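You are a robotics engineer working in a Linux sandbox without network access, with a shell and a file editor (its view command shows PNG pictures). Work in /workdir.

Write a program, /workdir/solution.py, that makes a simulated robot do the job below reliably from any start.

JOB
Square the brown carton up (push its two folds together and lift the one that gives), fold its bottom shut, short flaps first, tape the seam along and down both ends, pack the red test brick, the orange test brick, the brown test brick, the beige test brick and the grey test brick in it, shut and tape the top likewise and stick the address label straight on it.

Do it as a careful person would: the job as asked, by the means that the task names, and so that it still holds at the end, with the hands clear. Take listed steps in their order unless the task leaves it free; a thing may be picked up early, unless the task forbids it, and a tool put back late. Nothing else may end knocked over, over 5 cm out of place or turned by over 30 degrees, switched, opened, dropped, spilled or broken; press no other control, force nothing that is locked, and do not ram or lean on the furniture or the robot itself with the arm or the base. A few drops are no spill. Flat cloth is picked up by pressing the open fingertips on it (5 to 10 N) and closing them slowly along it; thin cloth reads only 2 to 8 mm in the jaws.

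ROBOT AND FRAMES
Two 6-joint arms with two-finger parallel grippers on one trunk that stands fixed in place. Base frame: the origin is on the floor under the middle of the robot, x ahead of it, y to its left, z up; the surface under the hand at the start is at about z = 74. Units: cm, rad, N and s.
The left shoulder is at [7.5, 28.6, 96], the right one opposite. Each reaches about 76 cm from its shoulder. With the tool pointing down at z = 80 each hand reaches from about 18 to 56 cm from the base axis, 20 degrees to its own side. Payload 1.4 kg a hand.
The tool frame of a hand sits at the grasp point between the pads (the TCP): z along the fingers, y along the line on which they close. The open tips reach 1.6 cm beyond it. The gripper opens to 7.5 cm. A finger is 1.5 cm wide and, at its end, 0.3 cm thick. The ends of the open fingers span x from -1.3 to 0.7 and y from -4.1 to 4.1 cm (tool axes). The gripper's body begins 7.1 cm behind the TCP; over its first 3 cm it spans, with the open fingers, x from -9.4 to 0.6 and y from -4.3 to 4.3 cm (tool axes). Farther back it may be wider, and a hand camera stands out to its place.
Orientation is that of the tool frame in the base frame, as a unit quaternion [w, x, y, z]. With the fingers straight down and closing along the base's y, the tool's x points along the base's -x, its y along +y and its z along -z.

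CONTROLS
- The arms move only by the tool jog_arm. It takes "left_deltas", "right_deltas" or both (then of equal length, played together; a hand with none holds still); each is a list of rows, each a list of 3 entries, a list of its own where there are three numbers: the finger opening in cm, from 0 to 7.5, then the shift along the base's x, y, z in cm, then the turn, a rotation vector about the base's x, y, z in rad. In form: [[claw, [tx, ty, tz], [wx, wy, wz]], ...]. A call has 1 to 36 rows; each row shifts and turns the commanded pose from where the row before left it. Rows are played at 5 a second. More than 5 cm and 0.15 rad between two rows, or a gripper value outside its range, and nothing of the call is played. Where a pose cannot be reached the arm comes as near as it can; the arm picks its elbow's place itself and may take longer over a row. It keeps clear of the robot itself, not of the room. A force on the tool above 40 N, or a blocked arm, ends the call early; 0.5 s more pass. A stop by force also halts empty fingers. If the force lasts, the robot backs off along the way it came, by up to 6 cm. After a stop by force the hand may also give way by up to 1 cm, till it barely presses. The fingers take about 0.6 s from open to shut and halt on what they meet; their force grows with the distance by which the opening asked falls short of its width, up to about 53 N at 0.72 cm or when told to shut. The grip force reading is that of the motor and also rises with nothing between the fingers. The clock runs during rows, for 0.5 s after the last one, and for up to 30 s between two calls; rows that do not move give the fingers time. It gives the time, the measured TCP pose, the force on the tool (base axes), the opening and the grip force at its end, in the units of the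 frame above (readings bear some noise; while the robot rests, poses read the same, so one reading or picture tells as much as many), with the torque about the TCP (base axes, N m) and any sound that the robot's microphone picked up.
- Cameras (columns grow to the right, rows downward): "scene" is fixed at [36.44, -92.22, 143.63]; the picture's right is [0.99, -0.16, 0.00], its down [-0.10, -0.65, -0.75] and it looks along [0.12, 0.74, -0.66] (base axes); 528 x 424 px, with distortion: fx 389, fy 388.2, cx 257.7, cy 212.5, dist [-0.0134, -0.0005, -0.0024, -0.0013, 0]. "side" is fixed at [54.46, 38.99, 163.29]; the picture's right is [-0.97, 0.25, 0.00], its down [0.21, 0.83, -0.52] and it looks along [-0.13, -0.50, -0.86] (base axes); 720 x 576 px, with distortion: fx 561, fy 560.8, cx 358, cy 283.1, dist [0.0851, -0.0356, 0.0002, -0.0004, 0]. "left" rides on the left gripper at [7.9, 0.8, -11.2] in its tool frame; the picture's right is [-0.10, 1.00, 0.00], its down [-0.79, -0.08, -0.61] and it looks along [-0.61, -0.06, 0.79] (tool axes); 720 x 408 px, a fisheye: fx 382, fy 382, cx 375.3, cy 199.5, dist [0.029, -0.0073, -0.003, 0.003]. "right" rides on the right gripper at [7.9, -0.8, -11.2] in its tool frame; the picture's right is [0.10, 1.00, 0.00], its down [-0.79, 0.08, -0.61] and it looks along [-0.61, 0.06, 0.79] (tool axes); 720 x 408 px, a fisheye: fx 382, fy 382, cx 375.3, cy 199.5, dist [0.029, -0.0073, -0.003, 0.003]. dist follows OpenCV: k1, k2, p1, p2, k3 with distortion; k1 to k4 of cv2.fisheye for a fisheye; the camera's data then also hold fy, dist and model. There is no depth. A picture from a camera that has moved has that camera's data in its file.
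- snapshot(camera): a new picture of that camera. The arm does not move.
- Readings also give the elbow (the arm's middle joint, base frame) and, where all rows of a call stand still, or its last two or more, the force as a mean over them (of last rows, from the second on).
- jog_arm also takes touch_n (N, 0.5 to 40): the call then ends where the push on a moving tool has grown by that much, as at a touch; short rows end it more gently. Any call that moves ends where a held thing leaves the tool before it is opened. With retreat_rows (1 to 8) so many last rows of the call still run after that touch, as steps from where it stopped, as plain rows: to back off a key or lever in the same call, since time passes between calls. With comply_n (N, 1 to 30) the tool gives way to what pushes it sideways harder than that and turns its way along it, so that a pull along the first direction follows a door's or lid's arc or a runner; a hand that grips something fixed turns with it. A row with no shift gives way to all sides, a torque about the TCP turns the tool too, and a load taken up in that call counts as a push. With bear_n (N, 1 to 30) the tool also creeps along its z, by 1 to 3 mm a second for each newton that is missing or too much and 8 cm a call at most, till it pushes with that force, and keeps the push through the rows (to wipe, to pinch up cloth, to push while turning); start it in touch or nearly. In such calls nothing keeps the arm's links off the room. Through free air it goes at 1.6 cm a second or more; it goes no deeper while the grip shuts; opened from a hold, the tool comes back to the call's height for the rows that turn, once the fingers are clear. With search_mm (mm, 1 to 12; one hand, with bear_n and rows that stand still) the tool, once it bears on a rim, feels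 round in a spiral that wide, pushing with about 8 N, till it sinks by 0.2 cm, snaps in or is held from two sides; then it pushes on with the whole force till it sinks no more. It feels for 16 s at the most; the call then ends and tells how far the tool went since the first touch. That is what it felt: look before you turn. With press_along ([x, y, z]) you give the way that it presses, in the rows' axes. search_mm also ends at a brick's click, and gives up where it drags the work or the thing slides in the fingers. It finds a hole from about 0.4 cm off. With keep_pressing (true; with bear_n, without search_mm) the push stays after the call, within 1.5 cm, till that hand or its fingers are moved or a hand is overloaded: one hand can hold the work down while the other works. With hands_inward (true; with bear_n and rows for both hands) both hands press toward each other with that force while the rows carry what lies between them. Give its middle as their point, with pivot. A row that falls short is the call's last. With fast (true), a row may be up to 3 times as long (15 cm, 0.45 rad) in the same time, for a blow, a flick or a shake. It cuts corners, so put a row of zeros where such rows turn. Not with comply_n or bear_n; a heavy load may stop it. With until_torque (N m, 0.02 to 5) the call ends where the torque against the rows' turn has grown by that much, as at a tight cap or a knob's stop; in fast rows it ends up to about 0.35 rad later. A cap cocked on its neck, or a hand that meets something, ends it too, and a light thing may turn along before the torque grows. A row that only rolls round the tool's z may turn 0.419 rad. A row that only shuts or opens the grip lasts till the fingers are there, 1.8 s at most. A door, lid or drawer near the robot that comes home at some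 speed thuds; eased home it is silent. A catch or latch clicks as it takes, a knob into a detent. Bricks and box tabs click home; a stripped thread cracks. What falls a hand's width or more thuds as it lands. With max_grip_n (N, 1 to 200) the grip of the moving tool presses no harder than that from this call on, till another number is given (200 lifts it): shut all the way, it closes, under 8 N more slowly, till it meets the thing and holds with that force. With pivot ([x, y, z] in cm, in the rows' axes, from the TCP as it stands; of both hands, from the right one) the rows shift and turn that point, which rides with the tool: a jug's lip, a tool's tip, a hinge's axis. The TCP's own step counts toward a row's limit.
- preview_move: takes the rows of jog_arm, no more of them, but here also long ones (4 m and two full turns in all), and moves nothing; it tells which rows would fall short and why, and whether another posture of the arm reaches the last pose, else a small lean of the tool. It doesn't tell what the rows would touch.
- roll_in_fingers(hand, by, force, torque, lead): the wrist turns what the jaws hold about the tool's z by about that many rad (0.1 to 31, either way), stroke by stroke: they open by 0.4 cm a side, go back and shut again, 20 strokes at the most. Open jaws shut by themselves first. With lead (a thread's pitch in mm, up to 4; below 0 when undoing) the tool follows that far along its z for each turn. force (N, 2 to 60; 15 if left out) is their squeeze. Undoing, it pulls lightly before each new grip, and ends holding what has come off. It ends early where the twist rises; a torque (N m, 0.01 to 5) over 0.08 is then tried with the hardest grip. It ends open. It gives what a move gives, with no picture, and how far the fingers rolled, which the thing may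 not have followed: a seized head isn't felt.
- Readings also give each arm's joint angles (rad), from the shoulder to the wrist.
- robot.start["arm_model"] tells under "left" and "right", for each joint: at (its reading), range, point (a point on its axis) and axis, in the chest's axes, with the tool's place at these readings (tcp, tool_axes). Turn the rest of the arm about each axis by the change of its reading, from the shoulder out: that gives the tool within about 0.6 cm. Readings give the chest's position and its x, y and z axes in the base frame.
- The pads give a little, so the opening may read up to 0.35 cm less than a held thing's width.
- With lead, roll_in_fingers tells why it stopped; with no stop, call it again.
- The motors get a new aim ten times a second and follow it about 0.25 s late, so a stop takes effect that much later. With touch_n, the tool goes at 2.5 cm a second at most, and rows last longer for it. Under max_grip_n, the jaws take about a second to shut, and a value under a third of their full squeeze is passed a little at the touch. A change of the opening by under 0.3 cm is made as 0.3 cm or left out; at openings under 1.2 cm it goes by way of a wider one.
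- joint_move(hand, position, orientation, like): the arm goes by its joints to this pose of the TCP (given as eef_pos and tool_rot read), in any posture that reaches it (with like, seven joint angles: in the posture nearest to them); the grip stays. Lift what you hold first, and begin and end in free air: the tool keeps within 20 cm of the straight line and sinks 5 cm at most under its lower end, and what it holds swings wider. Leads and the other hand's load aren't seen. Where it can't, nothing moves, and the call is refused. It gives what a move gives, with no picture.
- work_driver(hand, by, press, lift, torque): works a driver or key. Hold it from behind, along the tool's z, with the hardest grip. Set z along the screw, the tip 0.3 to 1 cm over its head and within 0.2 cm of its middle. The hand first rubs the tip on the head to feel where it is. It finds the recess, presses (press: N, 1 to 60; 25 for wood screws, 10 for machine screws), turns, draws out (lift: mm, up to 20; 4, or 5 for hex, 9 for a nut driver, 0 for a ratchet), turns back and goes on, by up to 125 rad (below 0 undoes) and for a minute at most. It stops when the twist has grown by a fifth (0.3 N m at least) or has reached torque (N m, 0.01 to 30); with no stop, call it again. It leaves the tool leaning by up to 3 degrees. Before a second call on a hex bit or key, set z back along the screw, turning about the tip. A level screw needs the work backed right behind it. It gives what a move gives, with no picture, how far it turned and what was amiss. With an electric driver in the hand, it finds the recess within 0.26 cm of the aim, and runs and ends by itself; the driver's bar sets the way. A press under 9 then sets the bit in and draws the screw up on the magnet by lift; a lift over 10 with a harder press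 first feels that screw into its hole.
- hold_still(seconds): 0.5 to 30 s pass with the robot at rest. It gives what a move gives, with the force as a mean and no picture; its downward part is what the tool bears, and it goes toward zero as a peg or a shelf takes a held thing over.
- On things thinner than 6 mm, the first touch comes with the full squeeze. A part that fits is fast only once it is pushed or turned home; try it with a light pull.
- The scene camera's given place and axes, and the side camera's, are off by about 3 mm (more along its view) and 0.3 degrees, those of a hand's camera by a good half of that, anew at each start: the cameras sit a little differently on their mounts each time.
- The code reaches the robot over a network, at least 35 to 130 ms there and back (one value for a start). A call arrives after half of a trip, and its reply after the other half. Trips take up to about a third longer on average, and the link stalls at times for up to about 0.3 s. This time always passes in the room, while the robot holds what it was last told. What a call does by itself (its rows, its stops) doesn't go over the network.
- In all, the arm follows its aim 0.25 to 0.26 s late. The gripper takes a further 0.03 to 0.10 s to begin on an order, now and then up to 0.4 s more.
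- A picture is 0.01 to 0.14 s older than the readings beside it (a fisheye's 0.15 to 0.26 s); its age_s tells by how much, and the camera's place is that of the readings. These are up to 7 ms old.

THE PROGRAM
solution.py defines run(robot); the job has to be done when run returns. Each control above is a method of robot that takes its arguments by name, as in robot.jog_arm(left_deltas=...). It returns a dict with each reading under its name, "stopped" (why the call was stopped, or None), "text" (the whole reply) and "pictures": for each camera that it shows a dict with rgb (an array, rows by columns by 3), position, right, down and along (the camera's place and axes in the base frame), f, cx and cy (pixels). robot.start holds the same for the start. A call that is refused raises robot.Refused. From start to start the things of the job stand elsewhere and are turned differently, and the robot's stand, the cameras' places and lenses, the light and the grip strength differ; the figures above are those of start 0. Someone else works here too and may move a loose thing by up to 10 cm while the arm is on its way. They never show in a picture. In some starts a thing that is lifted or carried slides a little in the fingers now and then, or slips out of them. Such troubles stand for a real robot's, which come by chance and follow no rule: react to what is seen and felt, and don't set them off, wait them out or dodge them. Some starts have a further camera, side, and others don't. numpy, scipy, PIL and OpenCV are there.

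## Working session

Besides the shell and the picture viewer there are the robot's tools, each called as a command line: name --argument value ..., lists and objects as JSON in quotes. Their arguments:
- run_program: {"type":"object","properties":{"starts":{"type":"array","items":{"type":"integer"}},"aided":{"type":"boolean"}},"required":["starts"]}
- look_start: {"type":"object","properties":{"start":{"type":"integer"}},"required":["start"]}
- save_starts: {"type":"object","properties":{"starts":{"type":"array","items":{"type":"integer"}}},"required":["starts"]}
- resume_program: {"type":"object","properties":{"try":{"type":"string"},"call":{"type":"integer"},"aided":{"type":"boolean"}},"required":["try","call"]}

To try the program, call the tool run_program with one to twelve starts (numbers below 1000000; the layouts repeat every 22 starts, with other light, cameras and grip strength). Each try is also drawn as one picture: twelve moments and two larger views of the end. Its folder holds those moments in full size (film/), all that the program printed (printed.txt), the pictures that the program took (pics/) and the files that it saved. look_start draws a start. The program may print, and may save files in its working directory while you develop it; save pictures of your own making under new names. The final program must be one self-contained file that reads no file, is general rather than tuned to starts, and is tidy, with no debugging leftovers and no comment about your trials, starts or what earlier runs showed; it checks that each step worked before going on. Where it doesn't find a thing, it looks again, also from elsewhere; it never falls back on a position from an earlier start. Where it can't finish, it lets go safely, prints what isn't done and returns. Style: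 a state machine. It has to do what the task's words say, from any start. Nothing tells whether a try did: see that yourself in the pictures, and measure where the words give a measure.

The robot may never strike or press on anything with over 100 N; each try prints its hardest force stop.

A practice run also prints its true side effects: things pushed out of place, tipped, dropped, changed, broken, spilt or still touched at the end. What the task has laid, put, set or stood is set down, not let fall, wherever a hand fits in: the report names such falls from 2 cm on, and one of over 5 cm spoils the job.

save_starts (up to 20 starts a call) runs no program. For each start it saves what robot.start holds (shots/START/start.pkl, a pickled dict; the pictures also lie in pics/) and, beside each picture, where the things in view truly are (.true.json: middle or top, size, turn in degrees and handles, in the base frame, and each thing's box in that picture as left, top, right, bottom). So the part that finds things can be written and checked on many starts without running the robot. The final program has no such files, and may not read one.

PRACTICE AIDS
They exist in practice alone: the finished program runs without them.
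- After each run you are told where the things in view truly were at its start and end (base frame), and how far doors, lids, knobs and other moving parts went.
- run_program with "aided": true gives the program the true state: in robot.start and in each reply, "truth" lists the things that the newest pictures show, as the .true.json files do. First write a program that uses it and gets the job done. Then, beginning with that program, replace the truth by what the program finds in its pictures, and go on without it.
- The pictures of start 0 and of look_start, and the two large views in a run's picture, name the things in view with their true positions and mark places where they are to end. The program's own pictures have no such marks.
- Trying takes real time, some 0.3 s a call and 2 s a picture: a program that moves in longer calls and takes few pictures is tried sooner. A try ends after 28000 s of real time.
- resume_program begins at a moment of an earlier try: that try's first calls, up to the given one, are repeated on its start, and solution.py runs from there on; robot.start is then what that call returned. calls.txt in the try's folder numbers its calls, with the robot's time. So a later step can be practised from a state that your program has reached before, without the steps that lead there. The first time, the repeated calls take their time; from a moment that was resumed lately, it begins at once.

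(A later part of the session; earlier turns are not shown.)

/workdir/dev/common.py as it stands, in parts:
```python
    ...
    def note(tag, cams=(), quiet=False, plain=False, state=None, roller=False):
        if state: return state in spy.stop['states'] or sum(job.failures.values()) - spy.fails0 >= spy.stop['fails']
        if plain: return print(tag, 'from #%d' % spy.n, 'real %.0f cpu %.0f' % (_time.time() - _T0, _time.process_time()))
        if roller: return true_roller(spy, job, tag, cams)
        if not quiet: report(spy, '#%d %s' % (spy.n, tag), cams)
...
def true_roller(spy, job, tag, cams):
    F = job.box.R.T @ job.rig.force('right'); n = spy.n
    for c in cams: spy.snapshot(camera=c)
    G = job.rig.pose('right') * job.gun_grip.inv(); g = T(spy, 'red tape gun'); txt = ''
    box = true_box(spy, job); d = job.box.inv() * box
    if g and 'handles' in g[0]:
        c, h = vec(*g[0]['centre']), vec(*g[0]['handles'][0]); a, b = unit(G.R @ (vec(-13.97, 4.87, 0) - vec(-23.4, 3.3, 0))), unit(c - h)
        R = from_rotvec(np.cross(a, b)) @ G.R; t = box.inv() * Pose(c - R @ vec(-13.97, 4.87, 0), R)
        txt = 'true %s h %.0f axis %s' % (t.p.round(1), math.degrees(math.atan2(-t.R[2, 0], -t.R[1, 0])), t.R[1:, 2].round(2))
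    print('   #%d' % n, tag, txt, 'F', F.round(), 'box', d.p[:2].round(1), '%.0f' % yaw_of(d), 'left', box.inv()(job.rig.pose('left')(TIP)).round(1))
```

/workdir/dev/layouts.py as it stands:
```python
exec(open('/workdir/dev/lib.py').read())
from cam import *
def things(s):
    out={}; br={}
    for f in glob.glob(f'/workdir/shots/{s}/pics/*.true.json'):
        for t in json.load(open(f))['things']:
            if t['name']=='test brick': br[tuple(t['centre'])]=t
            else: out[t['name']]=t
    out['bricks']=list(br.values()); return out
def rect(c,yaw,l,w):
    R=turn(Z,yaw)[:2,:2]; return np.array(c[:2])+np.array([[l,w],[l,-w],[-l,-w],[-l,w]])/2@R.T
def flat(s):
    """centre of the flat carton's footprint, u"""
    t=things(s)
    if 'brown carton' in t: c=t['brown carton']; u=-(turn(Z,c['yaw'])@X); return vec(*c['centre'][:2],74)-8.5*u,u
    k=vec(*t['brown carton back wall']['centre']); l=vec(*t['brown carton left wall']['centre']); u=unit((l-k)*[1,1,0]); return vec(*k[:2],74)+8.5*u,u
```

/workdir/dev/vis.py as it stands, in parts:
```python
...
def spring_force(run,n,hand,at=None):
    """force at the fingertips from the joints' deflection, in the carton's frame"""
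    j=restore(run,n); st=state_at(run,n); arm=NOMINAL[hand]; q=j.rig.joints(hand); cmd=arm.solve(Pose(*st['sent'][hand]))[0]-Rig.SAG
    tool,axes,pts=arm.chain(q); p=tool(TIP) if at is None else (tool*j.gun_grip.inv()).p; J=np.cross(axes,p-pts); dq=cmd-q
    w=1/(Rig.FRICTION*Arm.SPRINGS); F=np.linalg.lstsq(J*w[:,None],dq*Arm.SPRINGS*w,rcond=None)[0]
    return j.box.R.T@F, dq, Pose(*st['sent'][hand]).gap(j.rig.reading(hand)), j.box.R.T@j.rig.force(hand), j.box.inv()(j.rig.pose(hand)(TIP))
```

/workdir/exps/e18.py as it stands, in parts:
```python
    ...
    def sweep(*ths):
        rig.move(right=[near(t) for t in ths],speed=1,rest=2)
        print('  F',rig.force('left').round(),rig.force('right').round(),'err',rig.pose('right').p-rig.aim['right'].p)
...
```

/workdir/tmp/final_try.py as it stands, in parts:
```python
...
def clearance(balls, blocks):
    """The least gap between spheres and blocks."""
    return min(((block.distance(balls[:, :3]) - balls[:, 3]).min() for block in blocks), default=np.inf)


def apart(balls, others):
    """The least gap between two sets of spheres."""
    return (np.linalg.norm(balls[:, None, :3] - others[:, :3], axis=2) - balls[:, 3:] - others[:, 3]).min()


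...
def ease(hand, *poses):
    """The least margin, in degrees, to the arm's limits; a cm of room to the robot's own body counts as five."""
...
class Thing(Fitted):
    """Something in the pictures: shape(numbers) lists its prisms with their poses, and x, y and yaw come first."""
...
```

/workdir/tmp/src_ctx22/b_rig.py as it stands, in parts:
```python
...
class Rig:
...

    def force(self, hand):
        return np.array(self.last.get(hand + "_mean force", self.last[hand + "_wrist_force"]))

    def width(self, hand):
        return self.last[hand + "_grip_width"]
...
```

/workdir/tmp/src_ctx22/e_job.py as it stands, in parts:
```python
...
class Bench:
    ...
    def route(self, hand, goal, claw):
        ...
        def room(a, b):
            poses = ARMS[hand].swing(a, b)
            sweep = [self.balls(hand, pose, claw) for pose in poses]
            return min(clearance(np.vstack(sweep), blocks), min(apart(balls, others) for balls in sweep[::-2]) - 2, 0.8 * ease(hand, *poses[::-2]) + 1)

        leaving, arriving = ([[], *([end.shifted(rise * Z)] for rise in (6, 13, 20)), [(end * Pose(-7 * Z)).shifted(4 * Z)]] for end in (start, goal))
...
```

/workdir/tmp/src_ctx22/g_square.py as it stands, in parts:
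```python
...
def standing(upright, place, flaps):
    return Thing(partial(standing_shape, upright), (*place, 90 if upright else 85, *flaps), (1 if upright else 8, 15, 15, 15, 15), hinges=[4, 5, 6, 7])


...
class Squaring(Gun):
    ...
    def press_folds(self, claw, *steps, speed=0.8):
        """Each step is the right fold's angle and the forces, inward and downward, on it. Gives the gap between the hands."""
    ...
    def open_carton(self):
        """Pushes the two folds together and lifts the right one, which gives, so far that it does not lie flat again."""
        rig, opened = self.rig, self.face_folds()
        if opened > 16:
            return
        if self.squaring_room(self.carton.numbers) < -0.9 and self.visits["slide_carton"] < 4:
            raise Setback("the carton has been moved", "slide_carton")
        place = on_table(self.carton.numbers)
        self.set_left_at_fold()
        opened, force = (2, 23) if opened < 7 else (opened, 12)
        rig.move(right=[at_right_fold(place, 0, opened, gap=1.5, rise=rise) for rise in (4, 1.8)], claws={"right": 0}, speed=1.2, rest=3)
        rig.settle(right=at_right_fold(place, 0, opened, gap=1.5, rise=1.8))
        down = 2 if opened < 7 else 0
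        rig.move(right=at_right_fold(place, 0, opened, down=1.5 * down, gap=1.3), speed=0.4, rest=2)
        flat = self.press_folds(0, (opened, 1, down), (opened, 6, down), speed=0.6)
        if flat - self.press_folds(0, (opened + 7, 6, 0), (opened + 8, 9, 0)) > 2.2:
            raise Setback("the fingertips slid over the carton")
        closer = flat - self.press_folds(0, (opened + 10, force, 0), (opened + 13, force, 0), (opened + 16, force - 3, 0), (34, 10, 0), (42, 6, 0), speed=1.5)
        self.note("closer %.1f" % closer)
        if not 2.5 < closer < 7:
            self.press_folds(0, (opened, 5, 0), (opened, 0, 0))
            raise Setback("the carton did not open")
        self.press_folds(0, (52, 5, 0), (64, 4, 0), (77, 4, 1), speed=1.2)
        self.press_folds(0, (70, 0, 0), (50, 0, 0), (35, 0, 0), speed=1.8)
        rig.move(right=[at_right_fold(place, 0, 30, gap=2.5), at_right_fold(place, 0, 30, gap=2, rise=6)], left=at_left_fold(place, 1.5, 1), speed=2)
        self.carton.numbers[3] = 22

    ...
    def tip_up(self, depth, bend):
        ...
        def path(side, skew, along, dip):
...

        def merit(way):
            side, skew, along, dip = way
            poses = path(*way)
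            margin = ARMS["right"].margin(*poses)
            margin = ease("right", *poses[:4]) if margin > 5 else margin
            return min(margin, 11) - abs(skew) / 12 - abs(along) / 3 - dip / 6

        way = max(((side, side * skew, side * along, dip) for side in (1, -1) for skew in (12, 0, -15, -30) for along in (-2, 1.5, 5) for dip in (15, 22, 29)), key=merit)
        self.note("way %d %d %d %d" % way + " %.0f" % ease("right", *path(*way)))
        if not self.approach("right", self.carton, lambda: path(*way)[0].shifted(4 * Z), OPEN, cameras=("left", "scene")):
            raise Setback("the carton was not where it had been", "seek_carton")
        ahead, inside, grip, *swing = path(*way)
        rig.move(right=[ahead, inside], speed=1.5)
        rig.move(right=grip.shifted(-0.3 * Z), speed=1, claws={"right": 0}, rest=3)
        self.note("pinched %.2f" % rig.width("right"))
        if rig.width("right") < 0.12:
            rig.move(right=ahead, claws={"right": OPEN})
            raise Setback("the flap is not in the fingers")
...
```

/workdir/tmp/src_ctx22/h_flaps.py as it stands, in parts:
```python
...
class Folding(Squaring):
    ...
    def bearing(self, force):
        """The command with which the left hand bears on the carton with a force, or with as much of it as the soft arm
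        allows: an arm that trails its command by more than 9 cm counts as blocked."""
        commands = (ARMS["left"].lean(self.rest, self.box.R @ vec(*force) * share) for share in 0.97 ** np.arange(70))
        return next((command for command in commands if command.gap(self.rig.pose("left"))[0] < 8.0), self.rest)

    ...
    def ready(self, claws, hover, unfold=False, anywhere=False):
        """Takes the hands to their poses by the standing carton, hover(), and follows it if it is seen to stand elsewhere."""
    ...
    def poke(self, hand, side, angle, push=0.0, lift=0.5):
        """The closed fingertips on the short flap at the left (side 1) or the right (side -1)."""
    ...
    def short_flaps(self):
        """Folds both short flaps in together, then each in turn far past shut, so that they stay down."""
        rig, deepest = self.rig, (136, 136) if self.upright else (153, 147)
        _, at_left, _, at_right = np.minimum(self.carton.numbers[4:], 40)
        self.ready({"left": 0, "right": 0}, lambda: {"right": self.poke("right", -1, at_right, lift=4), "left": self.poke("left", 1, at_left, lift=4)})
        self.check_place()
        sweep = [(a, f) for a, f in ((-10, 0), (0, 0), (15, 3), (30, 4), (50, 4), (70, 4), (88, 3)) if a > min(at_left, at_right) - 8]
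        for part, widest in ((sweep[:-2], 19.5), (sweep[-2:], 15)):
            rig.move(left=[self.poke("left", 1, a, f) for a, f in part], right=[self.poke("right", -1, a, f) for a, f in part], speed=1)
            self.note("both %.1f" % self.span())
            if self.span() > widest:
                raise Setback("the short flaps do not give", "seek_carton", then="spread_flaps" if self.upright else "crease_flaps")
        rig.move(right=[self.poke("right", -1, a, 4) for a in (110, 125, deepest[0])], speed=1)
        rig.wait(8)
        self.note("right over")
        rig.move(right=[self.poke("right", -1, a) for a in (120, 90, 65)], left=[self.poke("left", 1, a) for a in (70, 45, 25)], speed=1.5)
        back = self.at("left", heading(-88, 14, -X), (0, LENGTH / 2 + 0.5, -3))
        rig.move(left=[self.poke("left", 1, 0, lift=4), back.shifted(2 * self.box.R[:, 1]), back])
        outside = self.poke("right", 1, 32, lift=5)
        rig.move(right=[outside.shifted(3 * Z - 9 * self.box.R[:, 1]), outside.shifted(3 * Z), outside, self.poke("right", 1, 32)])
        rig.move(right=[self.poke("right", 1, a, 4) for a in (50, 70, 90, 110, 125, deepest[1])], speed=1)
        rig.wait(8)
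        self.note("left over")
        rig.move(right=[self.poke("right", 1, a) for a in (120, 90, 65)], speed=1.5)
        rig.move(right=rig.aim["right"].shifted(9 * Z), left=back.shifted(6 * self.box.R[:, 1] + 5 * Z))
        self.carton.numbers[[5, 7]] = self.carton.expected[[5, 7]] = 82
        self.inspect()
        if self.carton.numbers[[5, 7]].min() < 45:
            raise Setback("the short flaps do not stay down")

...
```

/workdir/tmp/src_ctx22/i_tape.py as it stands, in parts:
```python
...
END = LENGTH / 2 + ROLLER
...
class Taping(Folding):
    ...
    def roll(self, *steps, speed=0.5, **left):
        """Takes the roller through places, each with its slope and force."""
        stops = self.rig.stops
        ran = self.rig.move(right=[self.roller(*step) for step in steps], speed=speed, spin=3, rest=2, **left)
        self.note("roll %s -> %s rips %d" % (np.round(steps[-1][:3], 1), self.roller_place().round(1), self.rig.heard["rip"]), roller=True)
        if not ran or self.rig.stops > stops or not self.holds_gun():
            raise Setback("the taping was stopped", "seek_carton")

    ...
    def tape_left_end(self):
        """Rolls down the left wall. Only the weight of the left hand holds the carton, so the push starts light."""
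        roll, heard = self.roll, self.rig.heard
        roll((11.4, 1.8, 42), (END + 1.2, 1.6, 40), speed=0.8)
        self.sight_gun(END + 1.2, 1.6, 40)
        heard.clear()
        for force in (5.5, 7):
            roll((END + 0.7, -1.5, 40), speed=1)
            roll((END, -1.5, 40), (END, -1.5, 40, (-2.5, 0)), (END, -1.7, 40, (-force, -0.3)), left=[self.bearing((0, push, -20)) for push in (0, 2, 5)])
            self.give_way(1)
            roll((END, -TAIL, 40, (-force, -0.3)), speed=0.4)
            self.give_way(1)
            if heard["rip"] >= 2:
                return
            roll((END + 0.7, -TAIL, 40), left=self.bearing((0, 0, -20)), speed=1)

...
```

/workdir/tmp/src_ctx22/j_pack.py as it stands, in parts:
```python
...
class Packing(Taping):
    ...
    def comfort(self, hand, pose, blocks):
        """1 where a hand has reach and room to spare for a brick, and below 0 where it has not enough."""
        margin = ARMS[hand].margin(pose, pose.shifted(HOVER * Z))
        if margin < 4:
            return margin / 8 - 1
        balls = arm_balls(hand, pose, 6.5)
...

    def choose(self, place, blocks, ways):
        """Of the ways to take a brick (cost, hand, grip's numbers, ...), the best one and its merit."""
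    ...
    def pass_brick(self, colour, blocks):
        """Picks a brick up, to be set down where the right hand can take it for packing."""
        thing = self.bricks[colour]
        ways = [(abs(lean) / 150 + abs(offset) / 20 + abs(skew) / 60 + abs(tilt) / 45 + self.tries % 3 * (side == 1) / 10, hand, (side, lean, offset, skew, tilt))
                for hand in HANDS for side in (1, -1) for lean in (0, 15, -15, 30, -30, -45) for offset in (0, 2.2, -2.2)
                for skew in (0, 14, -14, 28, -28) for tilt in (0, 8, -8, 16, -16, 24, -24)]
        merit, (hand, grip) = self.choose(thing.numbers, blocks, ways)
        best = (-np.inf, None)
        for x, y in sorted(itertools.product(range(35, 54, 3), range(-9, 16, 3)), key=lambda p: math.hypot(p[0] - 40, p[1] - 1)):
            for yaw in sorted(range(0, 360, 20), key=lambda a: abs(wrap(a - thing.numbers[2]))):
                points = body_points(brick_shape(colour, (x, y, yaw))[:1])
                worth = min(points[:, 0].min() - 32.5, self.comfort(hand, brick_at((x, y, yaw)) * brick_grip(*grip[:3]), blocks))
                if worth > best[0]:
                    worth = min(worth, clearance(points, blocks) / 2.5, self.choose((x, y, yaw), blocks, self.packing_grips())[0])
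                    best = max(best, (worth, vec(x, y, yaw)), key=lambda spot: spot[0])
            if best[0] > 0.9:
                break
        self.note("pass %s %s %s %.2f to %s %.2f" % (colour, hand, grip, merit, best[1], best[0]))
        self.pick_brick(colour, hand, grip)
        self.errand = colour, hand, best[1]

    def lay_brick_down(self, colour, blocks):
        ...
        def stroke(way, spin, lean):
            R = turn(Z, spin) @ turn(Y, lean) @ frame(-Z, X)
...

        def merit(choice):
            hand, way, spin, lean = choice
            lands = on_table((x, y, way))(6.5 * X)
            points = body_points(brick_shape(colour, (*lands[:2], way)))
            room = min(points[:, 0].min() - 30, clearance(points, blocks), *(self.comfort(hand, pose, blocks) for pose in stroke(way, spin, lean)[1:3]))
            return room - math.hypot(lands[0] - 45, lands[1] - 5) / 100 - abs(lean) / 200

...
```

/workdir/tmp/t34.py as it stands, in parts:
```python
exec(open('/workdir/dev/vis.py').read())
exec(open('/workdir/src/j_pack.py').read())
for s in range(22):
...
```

```bash
cd /workdir && python3 - <<'EOF'
import re
def sub(path, old, new):
    s=open(path).read()
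    assert s.count(old)==1, (path, old, s.count(old))
    open(path,'w').write(s.replace(old,new))
sub('src/b_rig.py','''    def force(self, hand):
        return np.array(self.last.get(hand + "_mean force", self.last[hand + "_wrist_force"]))

''','')
sub('src/j_pack.py','''        merit, (hand, grip) = self.choose(thing.numbers, blocks, ways)
        best = (-np.inf, None)''','''        hand, grip = self.choose(thing.numbers, blocks, ways)[1]
        best = (-np.inf, None)''')
sub('src/j_pack.py','''self.note("pass %s %s %s %.2f to %s %.2f" % (colour, hand, grip, merit, best[1], best[0]))''','''self.note("pass %s %s %s to %s %.2f" % (colour, hand, grip, best[1], best[0]))''')
sub('src/g_square.py','''            side, skew, along, dip = way
            poses = path(*way)''','''            skew, along, dip = way[1:]
            poses = path(*way)''')
sub('src/e_job.py','''            return min(clearance(np.vstack(sweep), blocks), min(apart(balls, others) for balls in sweep[::-2]) - 2, 0.8 * ease(hand, *poses[::-2]) + 1)
''','''            from_other_arm = min(apart(balls, others) for balls in sweep[::-2])
            return min(clearance(np.vstack(sweep), blocks), from_other_arm - 2, 0.8 * ease(hand, *poses[::-2]) + 1)
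''')
sub('src/g_square.py','''    return Thing(partial(standing_shape, upright), (*place, 90 if upright else 85, *flaps), (1 if upright else 8, 15, 15, 15, 15), hinges=[4, 5, 6, 7])
''','''    numbers = (*place, 90 if upright else 85, *flaps)
    return Thing(partial(standing_shape, upright), numbers, (1 if upright else 8, 15, 15, 15, 15), hinges=[4, 5, 6, 7])
''')
sub('src/g_square.py','''        closer = flat - self.press_folds(0, (opened + 10, force, 0), (opened + 13, force, 0), (opened + 16, force - 3, 0), (34, 10, 0), (42, 6, 0), speed=1.5)
''','''        steps = [(opened + 10, force, 0), (opened + 13, force, 0), (opened + 16, force - 3, 0), (34, 10, 0), (42, 6, 0)]
        closer = flat - self.press_folds(0, *steps, speed=1.5)
''')
sub('src/g_square.py','''        way = max(((side, side * skew, side * along, dip) for side in (1, -1) for skew in (12, 0, -15, -30) for along in (-2, 1.5, 5) for dip in (15, 22, 29)), key=merit)
''','''        way = max(((side, side * skew, side * along, dip) for side in (1, -1) for skew in (12, 0, -15, -30)
                   for along in (-2, 1.5, 5) for dip in (15, 22, 29)), key=merit)
''')
sub('src/h_flaps.py','''        self.ready({"left": 0, "right": 0}, lambda: {"right": self.poke("right", -1, at_right, lift=4), "left": self.poke("left", 1, at_left, lift=4)})
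''','''        self.ready({"left": 0, "right": 0},
                   lambda: {"right": self.poke("right", -1, at_right, lift=4), "left": self.poke("left", 1, at_left, lift=4)})
''')
sub('src/i_tape.py','''            roll((END, -1.5, 40), (END, -1.5, 40, (-2.5, 0)), (END, -1.7, 40, (-force, -0.3)), left=[self.bearing((0, push, -20)) for push in (0, 2, 5)])
''','''            roll((END, -1.5, 40), (END, -1.5, 40, (-2.5, 0)), (END, -1.7, 40, (-force, -0.3)),
                 left=[self.bearing((0, push, -20)) for push in (0, 2, 5)])
''')
sub('src/j_pack.py','''        ways = [(abs(lean) / 150 + abs(offset) / 20 + abs(skew) / 60 + abs(tilt) / 45 + self.tries % 3 * (side == 1) / 10, hand, (side, lean, offset, skew, tilt))
''','''        ways = [(abs(lean) / 150 + abs(offset) / 20 + abs(skew) / 60 + abs(tilt) / 45 + self.tries % 3 * (side == 1) / 10,
                 hand, (side, lean, offset, skew, tilt))
''')
sub('src/j_pack.py','''            room = min(points[:, 0].min() - 30, clearance(points, blocks), *(self.comfort(hand, pose, blocks) for pose in stroke(way, spin, lean)[1:3]))
''','''            comforts = (self.comfort(hand, pose, blocks) for pose in stroke(way, spin, lean)[1:3])
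            room = min(points[:, 0].min() - 30, clearance(points, blocks), *comforts)
''')
EOF
sed -n 136,146p src/g_square.py; dev/final tmp/final_try.py; dev/lint tmp/final_try.py; grep -n "steps" src/g_square.py; grep -n "note" tmp/final_try.py; cat src/z_job.py
```

```text
        rig.move(right=[at_right_fold(place, 0, opened, gap=1.5, rise=rise) for rise in (4, 1.8)], claws={"right": 0}, speed=1.2, rest=3)
        rig.settle(right=at_right_fold(place, 0, opened, gap=1.5, rise=1.8))
        down = 2 if opened < 7 else 0
        rig.move(right=at_right_fold(place, 0, opened, down=1.5 * down, gap=1.3), speed=0.4, rest=2)
        flat = self.press_folds(0, (opened, 1, down), (opened, 6, down), speed=0.6)
        if flat - self.press_folds(0, (opened + 7, 6, 0), (opened + 8, 9, 0)) > 2.2:
            raise Setback("the fingertips slid over the carton")
        steps = [(opened + 10, force, 0), (opened + 13, force, 0), (opened + 16, force - 3, 0), (34, 10, 0), (42, 6, 0)]
        closer = flat - self.press_folds(0, *steps, speed=1.5)
        self.note("closer %.1f" % closer)
        if not 2.5 < closer < 7:
built tmp/final_try.py 2406 lines
unused top ['run']
undefined hand top
undefined c top
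undefined x top
undefined a top
undefined y top
undefined tilt top
unused methods []
attrs never read []
self attrs never set []
unused in fit {'values'}
long lines []
73:            steps = [a.towards(b, t) for a, b in zip(route, route[1:]) for t in (0.4, 0.7, 1)]
74:            points = np.vstack([body_points(flat_shape((*s.p[:2], yaw_of(s)))) for s in steps])
117:    def press_folds(self, claw, *steps, speed=0.8):
120:        if not rig.move(left=[at_left_fold(place, 0.8, 0, 0.72 * push, 6 + push / 5, tilt) for _, push, _ in steps],
121:                        right=[at_right_fold(place * Pose(1.1 * Y), claw, *step) for step in steps], speed=speed, rest=2):
123:        self.note("th %d" % steps[-1][0])
143:        steps = [(opened + 10, force, 0), (opened + 13, force, 0), (opened + 16, force - 3, 0), (34, 10, 0), (42, 6, 0)]
144:        closer = flat - self.press_folds(0, *steps, speed=1.5)
164:        steps = ((opened, 2, 0), (35, 3, 0), (45, 5, 0), (60, 5, 0), (70, 5, 2), (80, 4, 6), (90, 4, 10))
165:        self.press_folds(OPEN, *(step for step in steps if step[0] >= min(opened, 90)))


class Job(Labelling):
    """The state machine. A state that works out leads to the one that it returns, or else to the next in NEXT."""

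    NEXT = {"survey": "clear_gun", "clear_gun": "slide_carton", "slide_carton": "open_carton", "open_carton": "square",
            "square": "stand_up", "stand_up": "stage_gun", "stage_gun": "crease_flaps", "crease_flaps": "short_flaps",
            "short_flaps": "long_flaps", "long_flaps": "shut_flaps", "shut_flaps": "tape", "tape": "stow_gun",
            "stow_gun": "check_tape", "lay_over": "stand_upright", "stand_upright": "pack", "set_brick": "pack",
            "put_brick": "pack", "spread_flaps": "short_flaps", "fetch_label": "stick_label", "stick_label": "rub_label",
            "rub_label": "return_gun", "return_gun": "done"}
    MOST_FAILURES = 7

    def back_off(self):
        """Takes the load off the hands and draws empty ones back from whatever they are at."""
        rig = self.rig
        for hand in HANDS:
            pose = rig.pose(hand)
            if self.loads[hand] or (self.holding and hand == "left"):
                continue
            if rig.aim[hand].gap(pose)[0] > 1.5 or clearance(self.balls(hand, pose), self.surroundings()) < 2:
                rig.move(**{hand: pose}, speed=2, claws={hand: max(rig.claw[hand], 2.5)})
                rig.move(**{hand: (pose * Pose(-4 * Z)).shifted(3 * Z)}, speed=1.5)

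    def look_round(self, **views):
        """Pictures from all cameras, with the hands named a little farther from their poses at each new attempt.

        The hand whose pose is farther from the other arm goes first."""
        for hand in sorted(views, key=lambda h: -min(apart(self.balls(h, views[h]), self.balls(other(h), self.rig.aim[other(h)])), 10)):
            self.travel(hand, views[hand].shifted(vec(-2, 0, 1.5) * (self.tries % 4)), None if self.loads[hand] else OPEN)
        self.rig.wait(0.5)
        return self.eyes.shoot(*self.eyes.errors)

    def seek_gun(self):
        """Looks for the gun all over its side of the table, then goes back to the step that needed it."""
        found = self.find_gun(self.look_round(right=VIEWS[0][1].shifted(vec(3, -4, 2))), 180)
        if not found:
            raise Setback("the tape gun was not found")
        self.gun = found
        return self.broken_off

    def seek_bricks(self):
        """Looks for the bricks that are not yet packed on the table, and for those that are not there in the carton."""
        shots = self.look_round(left=VIEWS[self.tries % 2][0], right=Pose((40, -22, 104), plumb(25, 10)))
        shots += self.look_round(left=VIEWS[2][0], right=VIEW_CARTON["right"])
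        self.eyes.refind(self.carton, shots, 60)
        self.bricks = {}
        self.find_bricks(shots, STANCES)
        for colour in set(BRICK_COLOURS) - {*self.bricks, *self.packed}:
            fallen = Thing(partial(brick_shape, colour), (*self.carton.numbers[:2], 0))
            if not self.eyes.best([fallen], shots, 9, 90, 1.0, self.carton.parts()).sure(20, 0.4):
                raise Setback(f"the {colour} brick was not found")
            self.packed[colour] = self.packing_grips()[0][-1]
        return "pack"

    def seek_label(self):
        """Looks for the label on its feeder, and else on the carton."""
        shots = self.look_round(left=VIEW_CARTON["left"].shifted(12 * Y), right=VIEW_CARTON["right"])
        found = self.find_label(shots)
        if found:
            self.label = found
            return "fetch_label"
        if self.eyes.best([Thing(stuck_label, self.carton.numbers[:3] + (0, 0, 90))], shots, 10, 30).sure(40):
            return "return_gun"
        raise Setback("the label was not found")

    def seek_carton(self):
        """Finds where the carton is and which way up, and picks the step that goes on from there."""
        was, here = self.broken_off, self.carton.numbers[:3]
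        self.holding = False
        self.back_off()
        self.stow_gun()
        shots = self.look_round(**VIEW_CARTON)
        if was in ("slide_carton", "open_carton", "square", "stand_up"):
            guesses = {state: Thing(tube_shape, (*here, angle), (20,), hinges=[3])
                       for state, angle in (("slide_carton", 2), ("square", 40), ("stand_up", 85))}
            guesses.update({"stage_gun": standing(False, here, SPREAD)} if was == "stand_up" else {})
        elif was in ("lay_over", "stand_upright"):
            guesses = {"lay_over": standing(False, here, SHUT), "stand_upright": Thing(lying_shape, (*here, 90), (1,)),
                       "pack": standing(True, here, SPREAD)}
        else:
            guesses = {was: standing(self.upright, here, self.carton.numbers[4:])}
        found = [state for state, thing in guesses.items() if self.eyes.refind(thing, shots, 100, wide=15)]
        if not found:
            raise Setback("the carton was not found")
        state = max(found, key=lambda state: guesses[state].matched ** 2 / guesses[state].seen)
        self.carton, self.upright = guesses[state], self.upright or state == "pack"
        if self.carton.shape is tube_shape:
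            angle = self.carton.numbers[3]
            return "slide_carton" if angle < 8 else "square" if angle < 74 else "stand_up"
        return state

    def work(self, state="survey"):
        """Runs the states till the job is done or one of them has failed too often. Gives the last state."""
        while state != "done":
            step = state, self.seams, len(self.packed)
            self.tries = self.failures[step]
            if self.tries == self.MOST_FAILURES:
                break
            self.visits[state] += 1
            self.note("== %s t%.0f" % (state, self.rig.last["time"]), plain=True)
            print(f"{self.rig.last['time']:.0f} s: {state}")
            try:
                state = getattr(self, state)() or self.NEXT[state]
            except Setback as setback:
                print(f"  {state}: {setback}")
                self.failures[step] += 1
                if not state.startswith(("seek", "shift")):
                    self.broken_off = setback.then or state
                state = setback.state or state
                with suppress(Setback):
                    self.back_off()
            if self.note("next", state=state): return state
        return state

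    def leave(self):
        """Sets down what the hands still hold and takes them clear of everything."""
        self.holding = False
        with suppress(Setback):
            self.back_off()
        with suppress(Setback):
            self.stow_gun()
        for hand in HANDS:
            with suppress(Setback):
                if self.loads[hand] and self.rig.width(hand) > 2.8:
                    self.errand = self.errand[0], hand, self.bricks[self.errand[0]].numbers
                    self.set_brick()
                self.travel(hand, REST[hand], None if self.loads[hand] else OPEN)

    def report(self, state):
        steps = {"squaring the carton up": self.visits["stage_gun"], "shutting and taping the bottom": self.seams > 0,
                 **{f"packing the {colour} brick": colour in self.packed for colour in BRICK_COLOURS},
                 "shutting and taping the top": self.seams > 1, "sticking the label on": self.visits["return_gun"],
                 "putting the tape gun back": state == "done" or self.gun_home is None}
        left = [step for step, done in steps.items() if not done]
        print(f"Gave up at {state}. Not done: {', '.join(left)}." if left else "The carton is packed, taped and labelled.")


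def run(robot):
    job = Job(robot)
    state = job.work()
    if state != "survey":
        job.leave()
    job.report(state)
```

```bash
cd /workdir && sed -i "s/job.rig.force('right')/np.array(job.rig.last.get('right_mean force', job.rig.last['right_wrist_force']))/" dev/common.py && sed -i "s/j.rig.force(hand)/np.array(j.rig.last.get(hand+'_mean force', j.rig.last[hand+'_wrist_force']))/" dev/vis.py && dev/final && cp solution.py tmp/solution_R5.py && head -40 solution.py && grep -n "open(\|truth\|spy\|import" solution.py && python3 -c "import solution"
```

```text
built /workdir/solution.py 2406 lines
"""Sets a flat carton up, tapes its bottom, packs five bricks in it, tapes its top and sticks the label on.

Job, at the end, is the state machine. Its states are methods of the classes before it, in the order of the work. Each
finds its things afresh in pictures, checks its outcome by pictures or readings, and raises a Setback if that is amiss.
The arms are soft, so a force is exerted by commanding a pose beyond the contact (Arm.lean). Lengths are in cm, angles in
degrees and forces in N.
"""
import itertools
import math
import re
from collections import Counter
from contextlib import suppress
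from functools import lru_cache, partial

import cv2
import numpy as np
from scipy.optimize import least_squares
from scipy.spatial.transform import Rotation

X, Y, Z = np.eye(3)
HANDS = ("left", "right")
OPEN = 7.5
TABLE = 74.0
TIP = np.array([0, 0, 1.6])


def vec(*v):
    return np.array(v, float)


def unit(v):
    v = np.asarray(v, float)
    return v / np.linalg.norm(v)


def from_rotvec(v):
    return cv2.Rodrigues(np.array(v, float))[0]


def rotvec(R):
8:import itertools
9:import math
10:import re
11:from collections import Counter
12:from contextlib import suppress
13:from functools import lru_cache, partial
15:import cv2
16:import numpy as np
17:from scipy.optimize import least_squares
18:from scipy.spatial.transform import Rotation
```

run_program --starts '[312,313,324,319]'

```text
start 312: the program ran to its end; ended at 1367 s after 597 calls; force stops 0; side effects: none; picture: runs/084_start312/film.png
truly, at the start (base frame, cm): brown carton middle [47.0, -11.5, 74.2], turned -90.0 degrees; test brick middle [41.1, 32.6, 75.6], turned -29.0 degrees; brown carton inside top [42.5, -11.5, 82.8], turned -90.0 degrees; test brick middle [56.7, 25.4, 75.6], turned 179.0 degrees; test brick middle [41.7, 8.1, 75.6], turned 173.0 degrees; test brick middle [36.0, 24.0, 75.6], turned 2.0 degrees; test brick middle [38.1, 16.0, 75.6], turned 20.0 degrees; address label middle [58.5, 13.0, 81.5], turned -90.0 degrees; brown carton left bottom flap middle [38.0, -8.0, 74.9], turned to 0.0 degrees (shut 90.0, open 0.0); brown carton front bottom flap middle [37.6, -11.5, 74.2], turned to 0.0 degrees (shut 90.0, open 0.0); brown carton left wall middle [47.0, -8.0, 74.9], turned to 2.0 degrees (shut 90.0, open 0.0); brown carton back bottom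 flap middle [37.6, -28.5, 75.2], turned to 0.0 degrees (shut 90.0, open 0.0); brown carton right bottom flap middle [38.0, -32.0, 74.5], turned to -0.0 degrees (shut 90.0, open 0.0); brown carton left top flap middle [56.0, -8.0, 74.9], turned to 0.0 degrees (shut 90.0, open 0.0); brown carton back wall middle [47.0, -28.5, 75.2], turned to 178.0 degrees (shut 90.0, open 0.0); brown carton front top flap middle [56.4, -11.5, 74.2], turned to 0.0 degrees (shut 90.0, open 0.0)
truly, at the end (base frame, cm): brown carton middle [51.7, -20.4, 79.2], turned -59.0 degrees; test brick middle [52.8, -26.8, 76.3], turned -60.0 degrees; brown carton inside top [44.2, -24.9, 74.8], turned -59.0 degrees; test brick middle [48.6, -29.3, 76.3], turned 117.0 degrees; test brick middle [43.7, -31.8, 76.3], turned 120.0 degrees; test brick middle [45.9, -18.7, 76.3], turned -63.0 degrees; test brick middle [40.3, -22.0, 76.3], turned -60.0 degrees; address label middle [47.5, -22.1, 84.5], turned -148.0 degrees; brown carton back top flap middle [40.6, -27.3, 84.3], turned to 89.9 degrees (shut 90.0, open 0.0); brown carton back wall middle [36.9, -29.5, 79.2], turned to 91.1 degrees (shut 90.0, open 0.0); brown carton right top flap middle [48.3, -31.8, 83.9], turned to 89.9 degrees (shut 90.0, open 0.0); red tape gun middle [48.1, -53.6, 76.9], turned 9.0 degrees; brown carton right wall middle [50.5, -35.5, 79.2], turned to 88.9 degrees (shut 90.0, open 0.0); label feeder middle [61.1, 13.0, 77.7], turned -90.0 degrees; brown carton front top flap middle [48.0, -22.6, 84.3], turned to 90.2 degrees (shut 90.0, open 0.0); brown carton left top flap middle [40.3, -18.2, 83.9], turned to 89.9 degrees (shut 90.0, open 0.0)
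truly, parts that move: brown carton left bottom flap turns from 90 (shut) to 0 (open) degrees: 0 at the start, 0 to 151.6 on the way, 89.7 at the end; brown carton front bottom flap turns from 90 (shut) to 0 (open) degrees: 0 at the start, -3.5 to 90.3 on the way, 90 at the end; brown carton left wall turns from 90 (shut) to 0 (open) degrees: 2 at the start, 2 to 99 on the way, 88.9 at the end; brown carton back bottom flap turns from 90 (shut) to 0 (open) degrees: 0 at the start, -9 to 90.3 on the way, 90 at the end; brown carton right bottom flap turns from 90 (shut) to 0 (open) degrees: -0 at the start, -2 to 145.8 on the way, 89.7 at the end; brown carton left top flap turns from 90 (shut) to 0 (open) degrees: 0 at the start, 0 to 133.3 on the way, 89.9 at the end; brown carton back wall turns from 90 (shut) to 0 (open) degrees: 178 at the start, 45 to 178 on the way, 91.1 at the end; brown carton front top flap turns from 90 (shut) to 0 (open) degrees: 0 at the start, -13.5 to 90.3 on the way, 90.2 at the end
0 s: survey
28 s: clear_gun
75 s: slide_carton
91 s: open_carton
131 s: square
169 s: stand_up
206 s: stage_gun
206 s: crease_flaps
241 s: short_flaps
308 s: long_flaps
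345 s: shut_flaps
383 s: tape
503 s: stow_gun
522 s: check_tape
543 s: lay_over
571 s: stand_upright
608 s: pack
619 s: set_brick
632 s: pack
650 s: put_brick
669 s: pack
685 s: set_brick
699 s: pack
717 s: put_brick
735 s: pack
748 s: put_brick
766 s: pack
783 s: set_brick
795 s: pack
815 s: put_brick
832 s: pack
850 s: set_brick
861 s: pack
881 s: put_brick
898 s: pack
898 s: spread_flaps
920 s: short_flaps
986 s: long_flaps
1050 s: shut_flaps
1086 s: tape
1206 s: stow_gun
1225 s: check_tape
1246 s: fetch_label
1266 s: stick_label
1300 s: rub_label
1338 s: return_gun
The carton is packed, taped and labelled.

start 313: the program ran to its end; ended at 287 s after 150 calls; force stops 0; side effects: none; picture: runs/084_start313/film.png
truly, at the start (base frame, cm): test brick middle [41.5, 0.0, 75.6], turned 161.0 degrees; brown carton inside top [47.5, -26.5, 82.8], turned -90.0 degrees; test brick middle [62.4, 11.6, 75.6], turned 161.0 degrees; test brick middle [46.0, -10.4, 75.6], turned 5.0 degrees; test brick middle [50.2, 13.1, 75.6], turned 167.0 degrees; test brick middle [55.0, -6.0, 75.6], turned -97.0 degrees; address label middle [63.5, -2.0, 81.5], turned -90.0 degrees; brown carton left bottom flap middle [43.0, -23.0, 74.9], turned to 0.0 degrees (shut 90.0, open 0.0); brown carton front bottom flap middle [42.6, -26.5, 74.2], turned to 0.0 degrees (shut 90.0, open 0.0); brown carton left wall middle [52.0, -23.0, 74.9], turned to 2.0 degrees (shut 90.0, open 0.0); brown carton back bottom flap middle [42.6, -43.5, 75.2], turned to 0.0 degrees (shut 90.0, open 0.0); brown carton right bottom flap middle [43.0, -47.0, 74.5], turned to -0.0 degrees (shut 90.0, open 0.0); brown carton back wall middle [52.0, -43.5, 75.2], turned to 178.0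 degrees (shut 90.0, open 0.0); brown carton left top flap middle [61.0, -23.0, 74.9], turned to 0.0 degrees (shut 90.0, open 0.0); brown carton front top flap middle [61.4, -26.5, 74.2], turned to 0.0 degrees (shut 90.0, open 0.0); brown carton right wall middle [52.0, -47.0, 74.5], turned to 2.0 degrees (shut 90.0, open 0.0)
truly, at the end (base frame, cm): brown carton middle [39.9, -30.7, 74.2], turned -100.0 degrees; test brick middle [41.5, 0.0, 75.6], turned 161.0 degrees; brown carton inside top [35.5, -29.9, 82.8], turned -100.0 degrees; test brick middle [62.4, 11.6, 75.6], turned 161.0 degrees; test brick middle [46.0, -10.4, 75.6], turned 5.0 degrees; test brick middle [50.2, 13.1, 75.6], turned 167.0 degrees; test brick middle [55.0, -6.0, 75.6], turned -97.0 degrees; address label middle [63.5, -2.0, 81.5], turned -90.0 degrees; brown carton back bottom flap middle [30.0, -32.5, 91.1], turned to 1.6 degrees (shut 90.0, open 0.0); brown carton back wall middle [39.3, -34.1, 91.2], turned to 101.9 degrees (shut 90.0, open 0.0); brown carton right bottom flap middle [28.6, -42.9, 82.6], turned to -0.0 degrees (shut 90.0, open 0.0); brown carton right wall middle [37.5, -44.4, 82.7], turned to 78.1 degrees (shut 90.0, open 0.0); brown carton back top flap middle [48.5, -35.7, 91.2], turned to 0.0 degrees (shut 90.0, open 0.0); brown carton right top flap middle [46.3, -45.9, 82.6], turned to -0.0 degrees (shut 90.0, open 0.0); brown carton front bottom flap middle [30.6, -29.1, 74.3], turned to 1.2 degrees (shut 90.0, open 0.0); brown carton left bottom flap middle [32.8, -18.9, 82.7], turned to -0.0 degrees (shut 90.0, open 0.0)
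truly, parts that move: brown carton left bottom flap turns from 90 (shut) to 0 (open) degrees: 0 at the start, 0 to 0 on the way, -0 at the end; brown carton front bottom flap turns from 90 (shut) to 0 (open) degrees: 0 at the start, 0 to 2.6 on the way, 1.2 at the end; brown carton left wall turns from 90 (shut) to 0 (open) degrees: 2 at the start, 2 to 105.5 on the way, 78.1 at the end; brown carton back bottom flap turns from 90 (shut) to 0 (open) degrees: 0 at the start, 0 to 2.8 on the way, 1.6 at the end; brown carton right bottom flap turns from 90 (shut) to 0 (open) degrees: -0 at the start, -0 to -0 on the way, -0 at the end; brown carton back wall turns from 90 (shut) to 0 (open) degrees: 178 at the start, 45 to 178 on the way, 101.9 at the end; brown carton left top flap turns from 90 (shut) to 0 (open) degrees: 0 at the start, 0 to 0 on the way, -0 at the end; brown carton front top flap turns from 90 (shut) to 0 (open) degrees: 0 at the start, 0 to 0 on the way, 0 at the end
0 s: survey
27 s: clear_gun
74 s: slide_carton
  slide_carton: the carton did not slide to its place
92 s: slide_carton
107 s: open_carton
147 s: square
184 s: stand_up
  stand_up: the right arm did not get through
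195 s: stand_up
  stand_up: the flap is not in the fingers
206 s: stand_up
  stand_up: the flap is not in the fingers
220 s: stand_up
  stand_up: the flap is not in the fingers
233 s: stand_up
  stand_up: the flap is not in the fingers
247 s: stand_up
  stand_up: the flap is not in the fingers
262 s: stand_up
  stand_up: the flap is not in the fingers
Gave up at stand_up. Not done: squaring the carton up, shutting and taping the bottom, packing the red brick, packing the orange brick, packing the brown brick, packing the beige brick, packing the grey brick, shutting and taping the top, sticking the label on, putting the tape gun back.

start 324: the program ran to its end; ended at 593 s after 323 calls; force stops 0; side effects: none; picture: runs/084_start324/film.png
truly, at the start (base frame, cm): brown carton middle [45.1, -23.4, 74.2], turned -77.0 degrees; test brick middle [37.1, 27.7, 75.6], turned -15.0 degrees; brown carton inside top [40.7, -24.4, 82.8], turned -77.0 degrees; test brick middle [40.3, 5.7, 75.6], turned -17.0 degrees; test brick middle [28.6, -3.7, 75.6], turned 31.0 degrees; test brick middle [34.7, 14.3, 75.6], turned -9.0 degrees; test brick middle [47.9, 17.0, 75.6], turned -171.0 degrees; address label middle [54.4, 1.0, 81.5], turned -111.0 degrees; brown carton left bottom flap middle [35.5, -22.0, 74.9], turned to 0.0 degrees (shut 90.0, open 0.0); brown carton front bottom flap middle [36.0, -25.5, 74.2], turned to 0.0 degrees (shut 90.0, open 0.0); brown carton left wall middle [44.3, -19.9, 74.9], turned to 2.0 degrees (shut 90.0, open 0.0); brown carton left top flap middle [53.0, -17.9, 74.9], turned to 0.0 degrees (shut 90.0, open 0.0); brown carton front top flap middle [54.2, -21.2, 74.2], turned to 0.0 degrees (shut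 90.0, open 0.0); brown carton back bottom flap middle [39.9, -42.1, 75.2], turned to 0.0 degrees (shut 90.0, open 0.0); brown carton back wall middle [49.0, -39.9, 75.2], turned to 178.0 degrees (shut 90.0, open 0.0); label feeder middle [56.8, 0.0, 77.7], turned -111.0 degrees
truly, at the end (base frame, cm): brown carton middle [49.0, -33.4, 87.6], turned -35.0 degrees; test brick middle [37.1, 27.7, 75.6], turned -15.0 degrees; brown carton inside top [54.0, -26.3, 92.1], turned -35.0 degrees; test brick middle [40.3, 5.7, 75.6], turned -17.0 degrees; test brick middle [28.6, -3.7, 75.6], turned 31.0 degrees; test brick middle [34.7, 14.3, 75.6], turned -9.0 degrees; test brick middle [47.9, 17.0, 75.6], turned -171.0 degrees; address label middle [54.4, 1.0, 81.5], turned -111.0 degrees; brown carton front bottom flap middle [49.0, -33.3, 97.0], turned to 1.1 degrees (shut 90.0, open 0.0); red tape gun middle [41.0, -62.1, 76.9], turned 31.0 degrees; brown carton left bottom flap middle [47.5, -21.9, 93.6], turned to 73.0 degrees (shut 90.0, open 0.0); brown carton front top flap middle [49.0, -33.4, 78.3], turned to -0.2 degrees (shut 90.0, open 0.0); brown carton left wall middle [44.3, -19.4, 87.6], turned to 87.9 degrees (shut 90.0, open 0.0); brown carton right bottom flap middle [60.8, -30.9, 93.1], turned to 79.8 degrees (shut 90.0, open 0.0); label feeder middle [56.8, 0.0, 77.7], turned -111.0 degrees
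truly, parts that move: brown carton left bottom flap turns from 90 (shut) to 0 (open) degrees: 0 at the start, 0 to 122.5 on the way, 73 at the end; brown carton front bottom flap turns from 90 (shut) to 0 (open) degrees: 0 at the start, -2.5 to 8.2 on the way, 1.1 at the end; brown carton left wall turns from 90 (shut) to 0 (open) degrees: 2 at the start, 2 to 102.7 on the way, 87.9 at the end; brown carton left top flap turns from 90 (shut) to 0 (open) degrees: 0 at the start, 0 to 1.1 on the way, 1 at the end; brown carton front top flap turns from 90 (shut) to 0 (open) degrees: 0 at the start, -2.2 to 1.6 on the way, -0.2 at the end; brown carton back bottom flap turns from 90 (shut) to 0 (open) degrees: 0 at the start, -20.4 to 16.3 on the way, 1.6 at the end; brown carton back wall turns from 90 (shut) to 0 (open) degrees: 178 at the start, 45 to 178 on the way, 92.1 at the end; brown carton right bottom flap turns from 90 (shut) to 0 (open) degrees: -0 at the start, -1.3 to 121.8 on the way, 79.8 at the end
0 s: survey
26 s: clear_gun
74 s: slide_carton
91 s: open_carton
133 s: square
172 s: stand_up
205 s: stage_gun
232 s: crease_flaps
268 s: short_flaps
335 s: long_flaps
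  long_flaps: the near flap does not give
358 s: seek_carton
370 s: short_flaps
  short_flaps: the carton has strayed from the work place
386 s: shift_carton
386 s: crease_flaps
  crease_flaps: the short flap is not in the fingers
415 s: seek_carton
424 s: crease_flaps
  crease_flaps: the short flap is not in the fingers
442 s: seek_carton
450 s: crease_flaps
  crease_flaps: the short flap is not in the fingers
469 s: seek_carton
478 s: crease_flaps
  crease_flaps: the short flap is not in the fingers
495 s: seek_carton
503 s: crease_flaps
  crease_flaps: the short flap is not in the fingers
522 s: seek_carton
530 s: crease_flaps
  crease_flaps: the short flap is not in the fingers
546 s: seek_carton
554 s: crease_flaps
  crease_flaps: the short flap is not in the fingers
574 s: seek_carton
Gave up at crease_flaps. Not done: shutting and taping the bottom, packing the red brick, packing the orange brick, packing the brown brick, packing the beige brick, packing the grey brick, shutting and taping the top, sticking the label on, putting the tape gun back.

start 319: the program ran to its end; ended at 1739 s after 748 calls; force stops 0; side effects: test brick was let fall 3 cm into its place; picture: runs/084_start319/film.png
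truly, at the start (base frame, cm): brown carton middle [47.4, -17.1, 74.2], turned -80.0 degrees; test brick middle [46.4, 7.7, 75.6], turned 102.0 degrees; brown carton inside top [43.0, -17.9, 82.8], turned -80.0 degrees; test brick middle [45.8, 18.8, 75.6], turned 178.0 degrees; test brick middle [55.9, 9.1, 75.6], turned 150.0 degrees; test brick middle [49.6, 29.9, 75.6], turned 28.0 degrees; test brick middle [68.9, 20.2, 75.6], turned 49.0 degrees; address label middle [70.9, 5.6, 81.5], turned -115.0 degrees; brown carton left bottom flap middle [37.9, -15.2, 74.9], turned to 0.0 degrees (shut 90.0, open 0.0); brown carton front bottom flap middle [38.1, -18.7, 74.2], turned to 0.0 degrees (shut 90.0, open 0.0); brown carton left wall middle [46.8, -13.7, 74.9], turned to 2.0 degrees (shut 90.0, open 0.0); brown carton left top flap middle [55.7, -12.2, 74.9], turned to 0.0 degrees (shut 90.0, open 0.0); brown carton front top flap middle [56.6, -15.6, 74.2], turned to 0.0 degrees (shut 90.0, open 0.0); brown carton back bottom flap middle [41.0, -35.4, 75.2], turned to 0.0 degrees (shut 90.0, open 0.0); brown carton back wall middle [50.2, -33.9, 75.2], turned to 178.0 degrees (shut 90.0, open 0.0); brown carton right bottom flap middle [41.9, -38.8, 74.5], turned to -0.0 degrees (shut 90.0, open 0.0)
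truly, at the end (base frame, cm): brown carton middle [49.9, -19.9, 79.2], turned -53.0 degrees; test brick middle [44.1, -18.8, 76.3], turned 123.0 degrees; test brick middle [51.3, -26.0, 76.3], turned 123.0 degrees; test brick middle [47.2, -29.4, 76.3], turned -56.0 degrees; test brick middle [44.6, -33.3, 76.3], turned -55.0 degrees; test brick middle [39.1, -22.8, 76.3], turned 124.0 degrees; address label middle [45.8, -22.6, 84.5], turned -144.0 degrees; brown carton back top flap middle [39.7, -28.0, 84.3], turned to 90.0 degrees (shut 90.0, open 0.0); brown carton back wall middle [36.2, -30.6, 79.2], turned to 91.1 degrees (shut 90.0, open 0.0); brown carton right top flap middle [47.8, -31.5, 83.9], turned to 90.0 degrees (shut 90.0, open 0.0); brown carton right wall middle [50.4, -35.0, 79.2], turned to 88.9 degrees (shut 90.0, open 0.0); brown carton front top flap middle [46.5, -22.5, 84.3], turned to 90.2 degrees (shut 90.0, open 0.0); brown carton left top flap middle [38.4, -18.9, 83.9], turned to 90.0 degrees (shut 90.0, open 0.0); brown carton back bottom flap middle [39.7, -28.0, 74.2], turned to 90.0 degrees (shut 90.0, open 0.0)
truly, parts that move: brown carton left bottom flap turns from 90 (shut) to 0 (open) degrees: 0 at the start, 0 to 154.3 on the way, 89.7 at the end; brown carton front bottom flap turns from 90 (shut) to 0 (open) degrees: 0 at the start, -5.1 to 90.4 on the way, 90 at the end; brown carton left wall turns from 90 (shut) to 0 (open) degrees: 2 at the start, 2 to 100 on the way, 88.9 at the end; brown carton left top flap turns from 90 (shut) to 0 (open) degrees: 0 at the start, 0 to 133.3 on the way, 90 at the end; brown carton front top flap turns from 90 (shut) to 0 (open) degrees: 0 at the start, -15.9 to 90.3 on the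 way, 90.2 at the end; brown carton back bottom flap turns from 90 (shut) to 0 (open) degrees: 0 at the start, -8.3 to 90.3 on the way, 90 at the end; brown carton back wall turns from 90 (shut) to 0 (open) degrees: 178 at the start, 45 to 178 on the way, 91.1 at the end; brown carton right bottom flap turns from 90 (shut) to 0 (open) degrees: -0 at the start, -1.3 to 153.9 on the way, 89.7 at the end
0 s: survey
28 s: clear_gun
80 s: slide_carton
80 s: open_carton
121 s: square
161 s: stand_up
197 s: stage_gun
197 s: crease_flaps
232 s: short_flaps
297 s: long_flaps
334 s: shut_flaps
368 s: tape
  tape: the taping was stopped
428 s: seek_carton
462 s: tape
462 s: shut_flaps
499 s: tape
  tape: the taping was stopped
563 s: seek_carton
596 s: tape
596 s: shut_flaps
634 s: tape
758 s: stow_gun
778 s: check_tape
798 s: lay_over
827 s: stand_upright
861 s: pack
884 s: put_brick
902 s: pack
916 s: set_brick
927 s: pack
  pack: the brick is not in the hand
948 s: seek_bricks
971 s: pack
1004 s: put_brick
1023 s: pack
1039 s: set_brick
1049 s: pack
1071 s: put_brick
1100 s: pack
1117 s: set_brick
1129 s: pack
1148 s: put_brick
1174 s: pack
1197 s: set_brick
1213 s: pack
1237 s: put_brick
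1265 s: pack
1265 s: spread_flaps
1288 s: short_flaps
1353 s: long_flaps
1416 s: shut_flaps
1452 s: tape
1569 s: stow_gun
1589 s: check_tape
1609 s: fetch_label
1629 s: stick_label
1670 s: rub_label
1708 s: return_gun
The carton is packed, taped and labelled.
```

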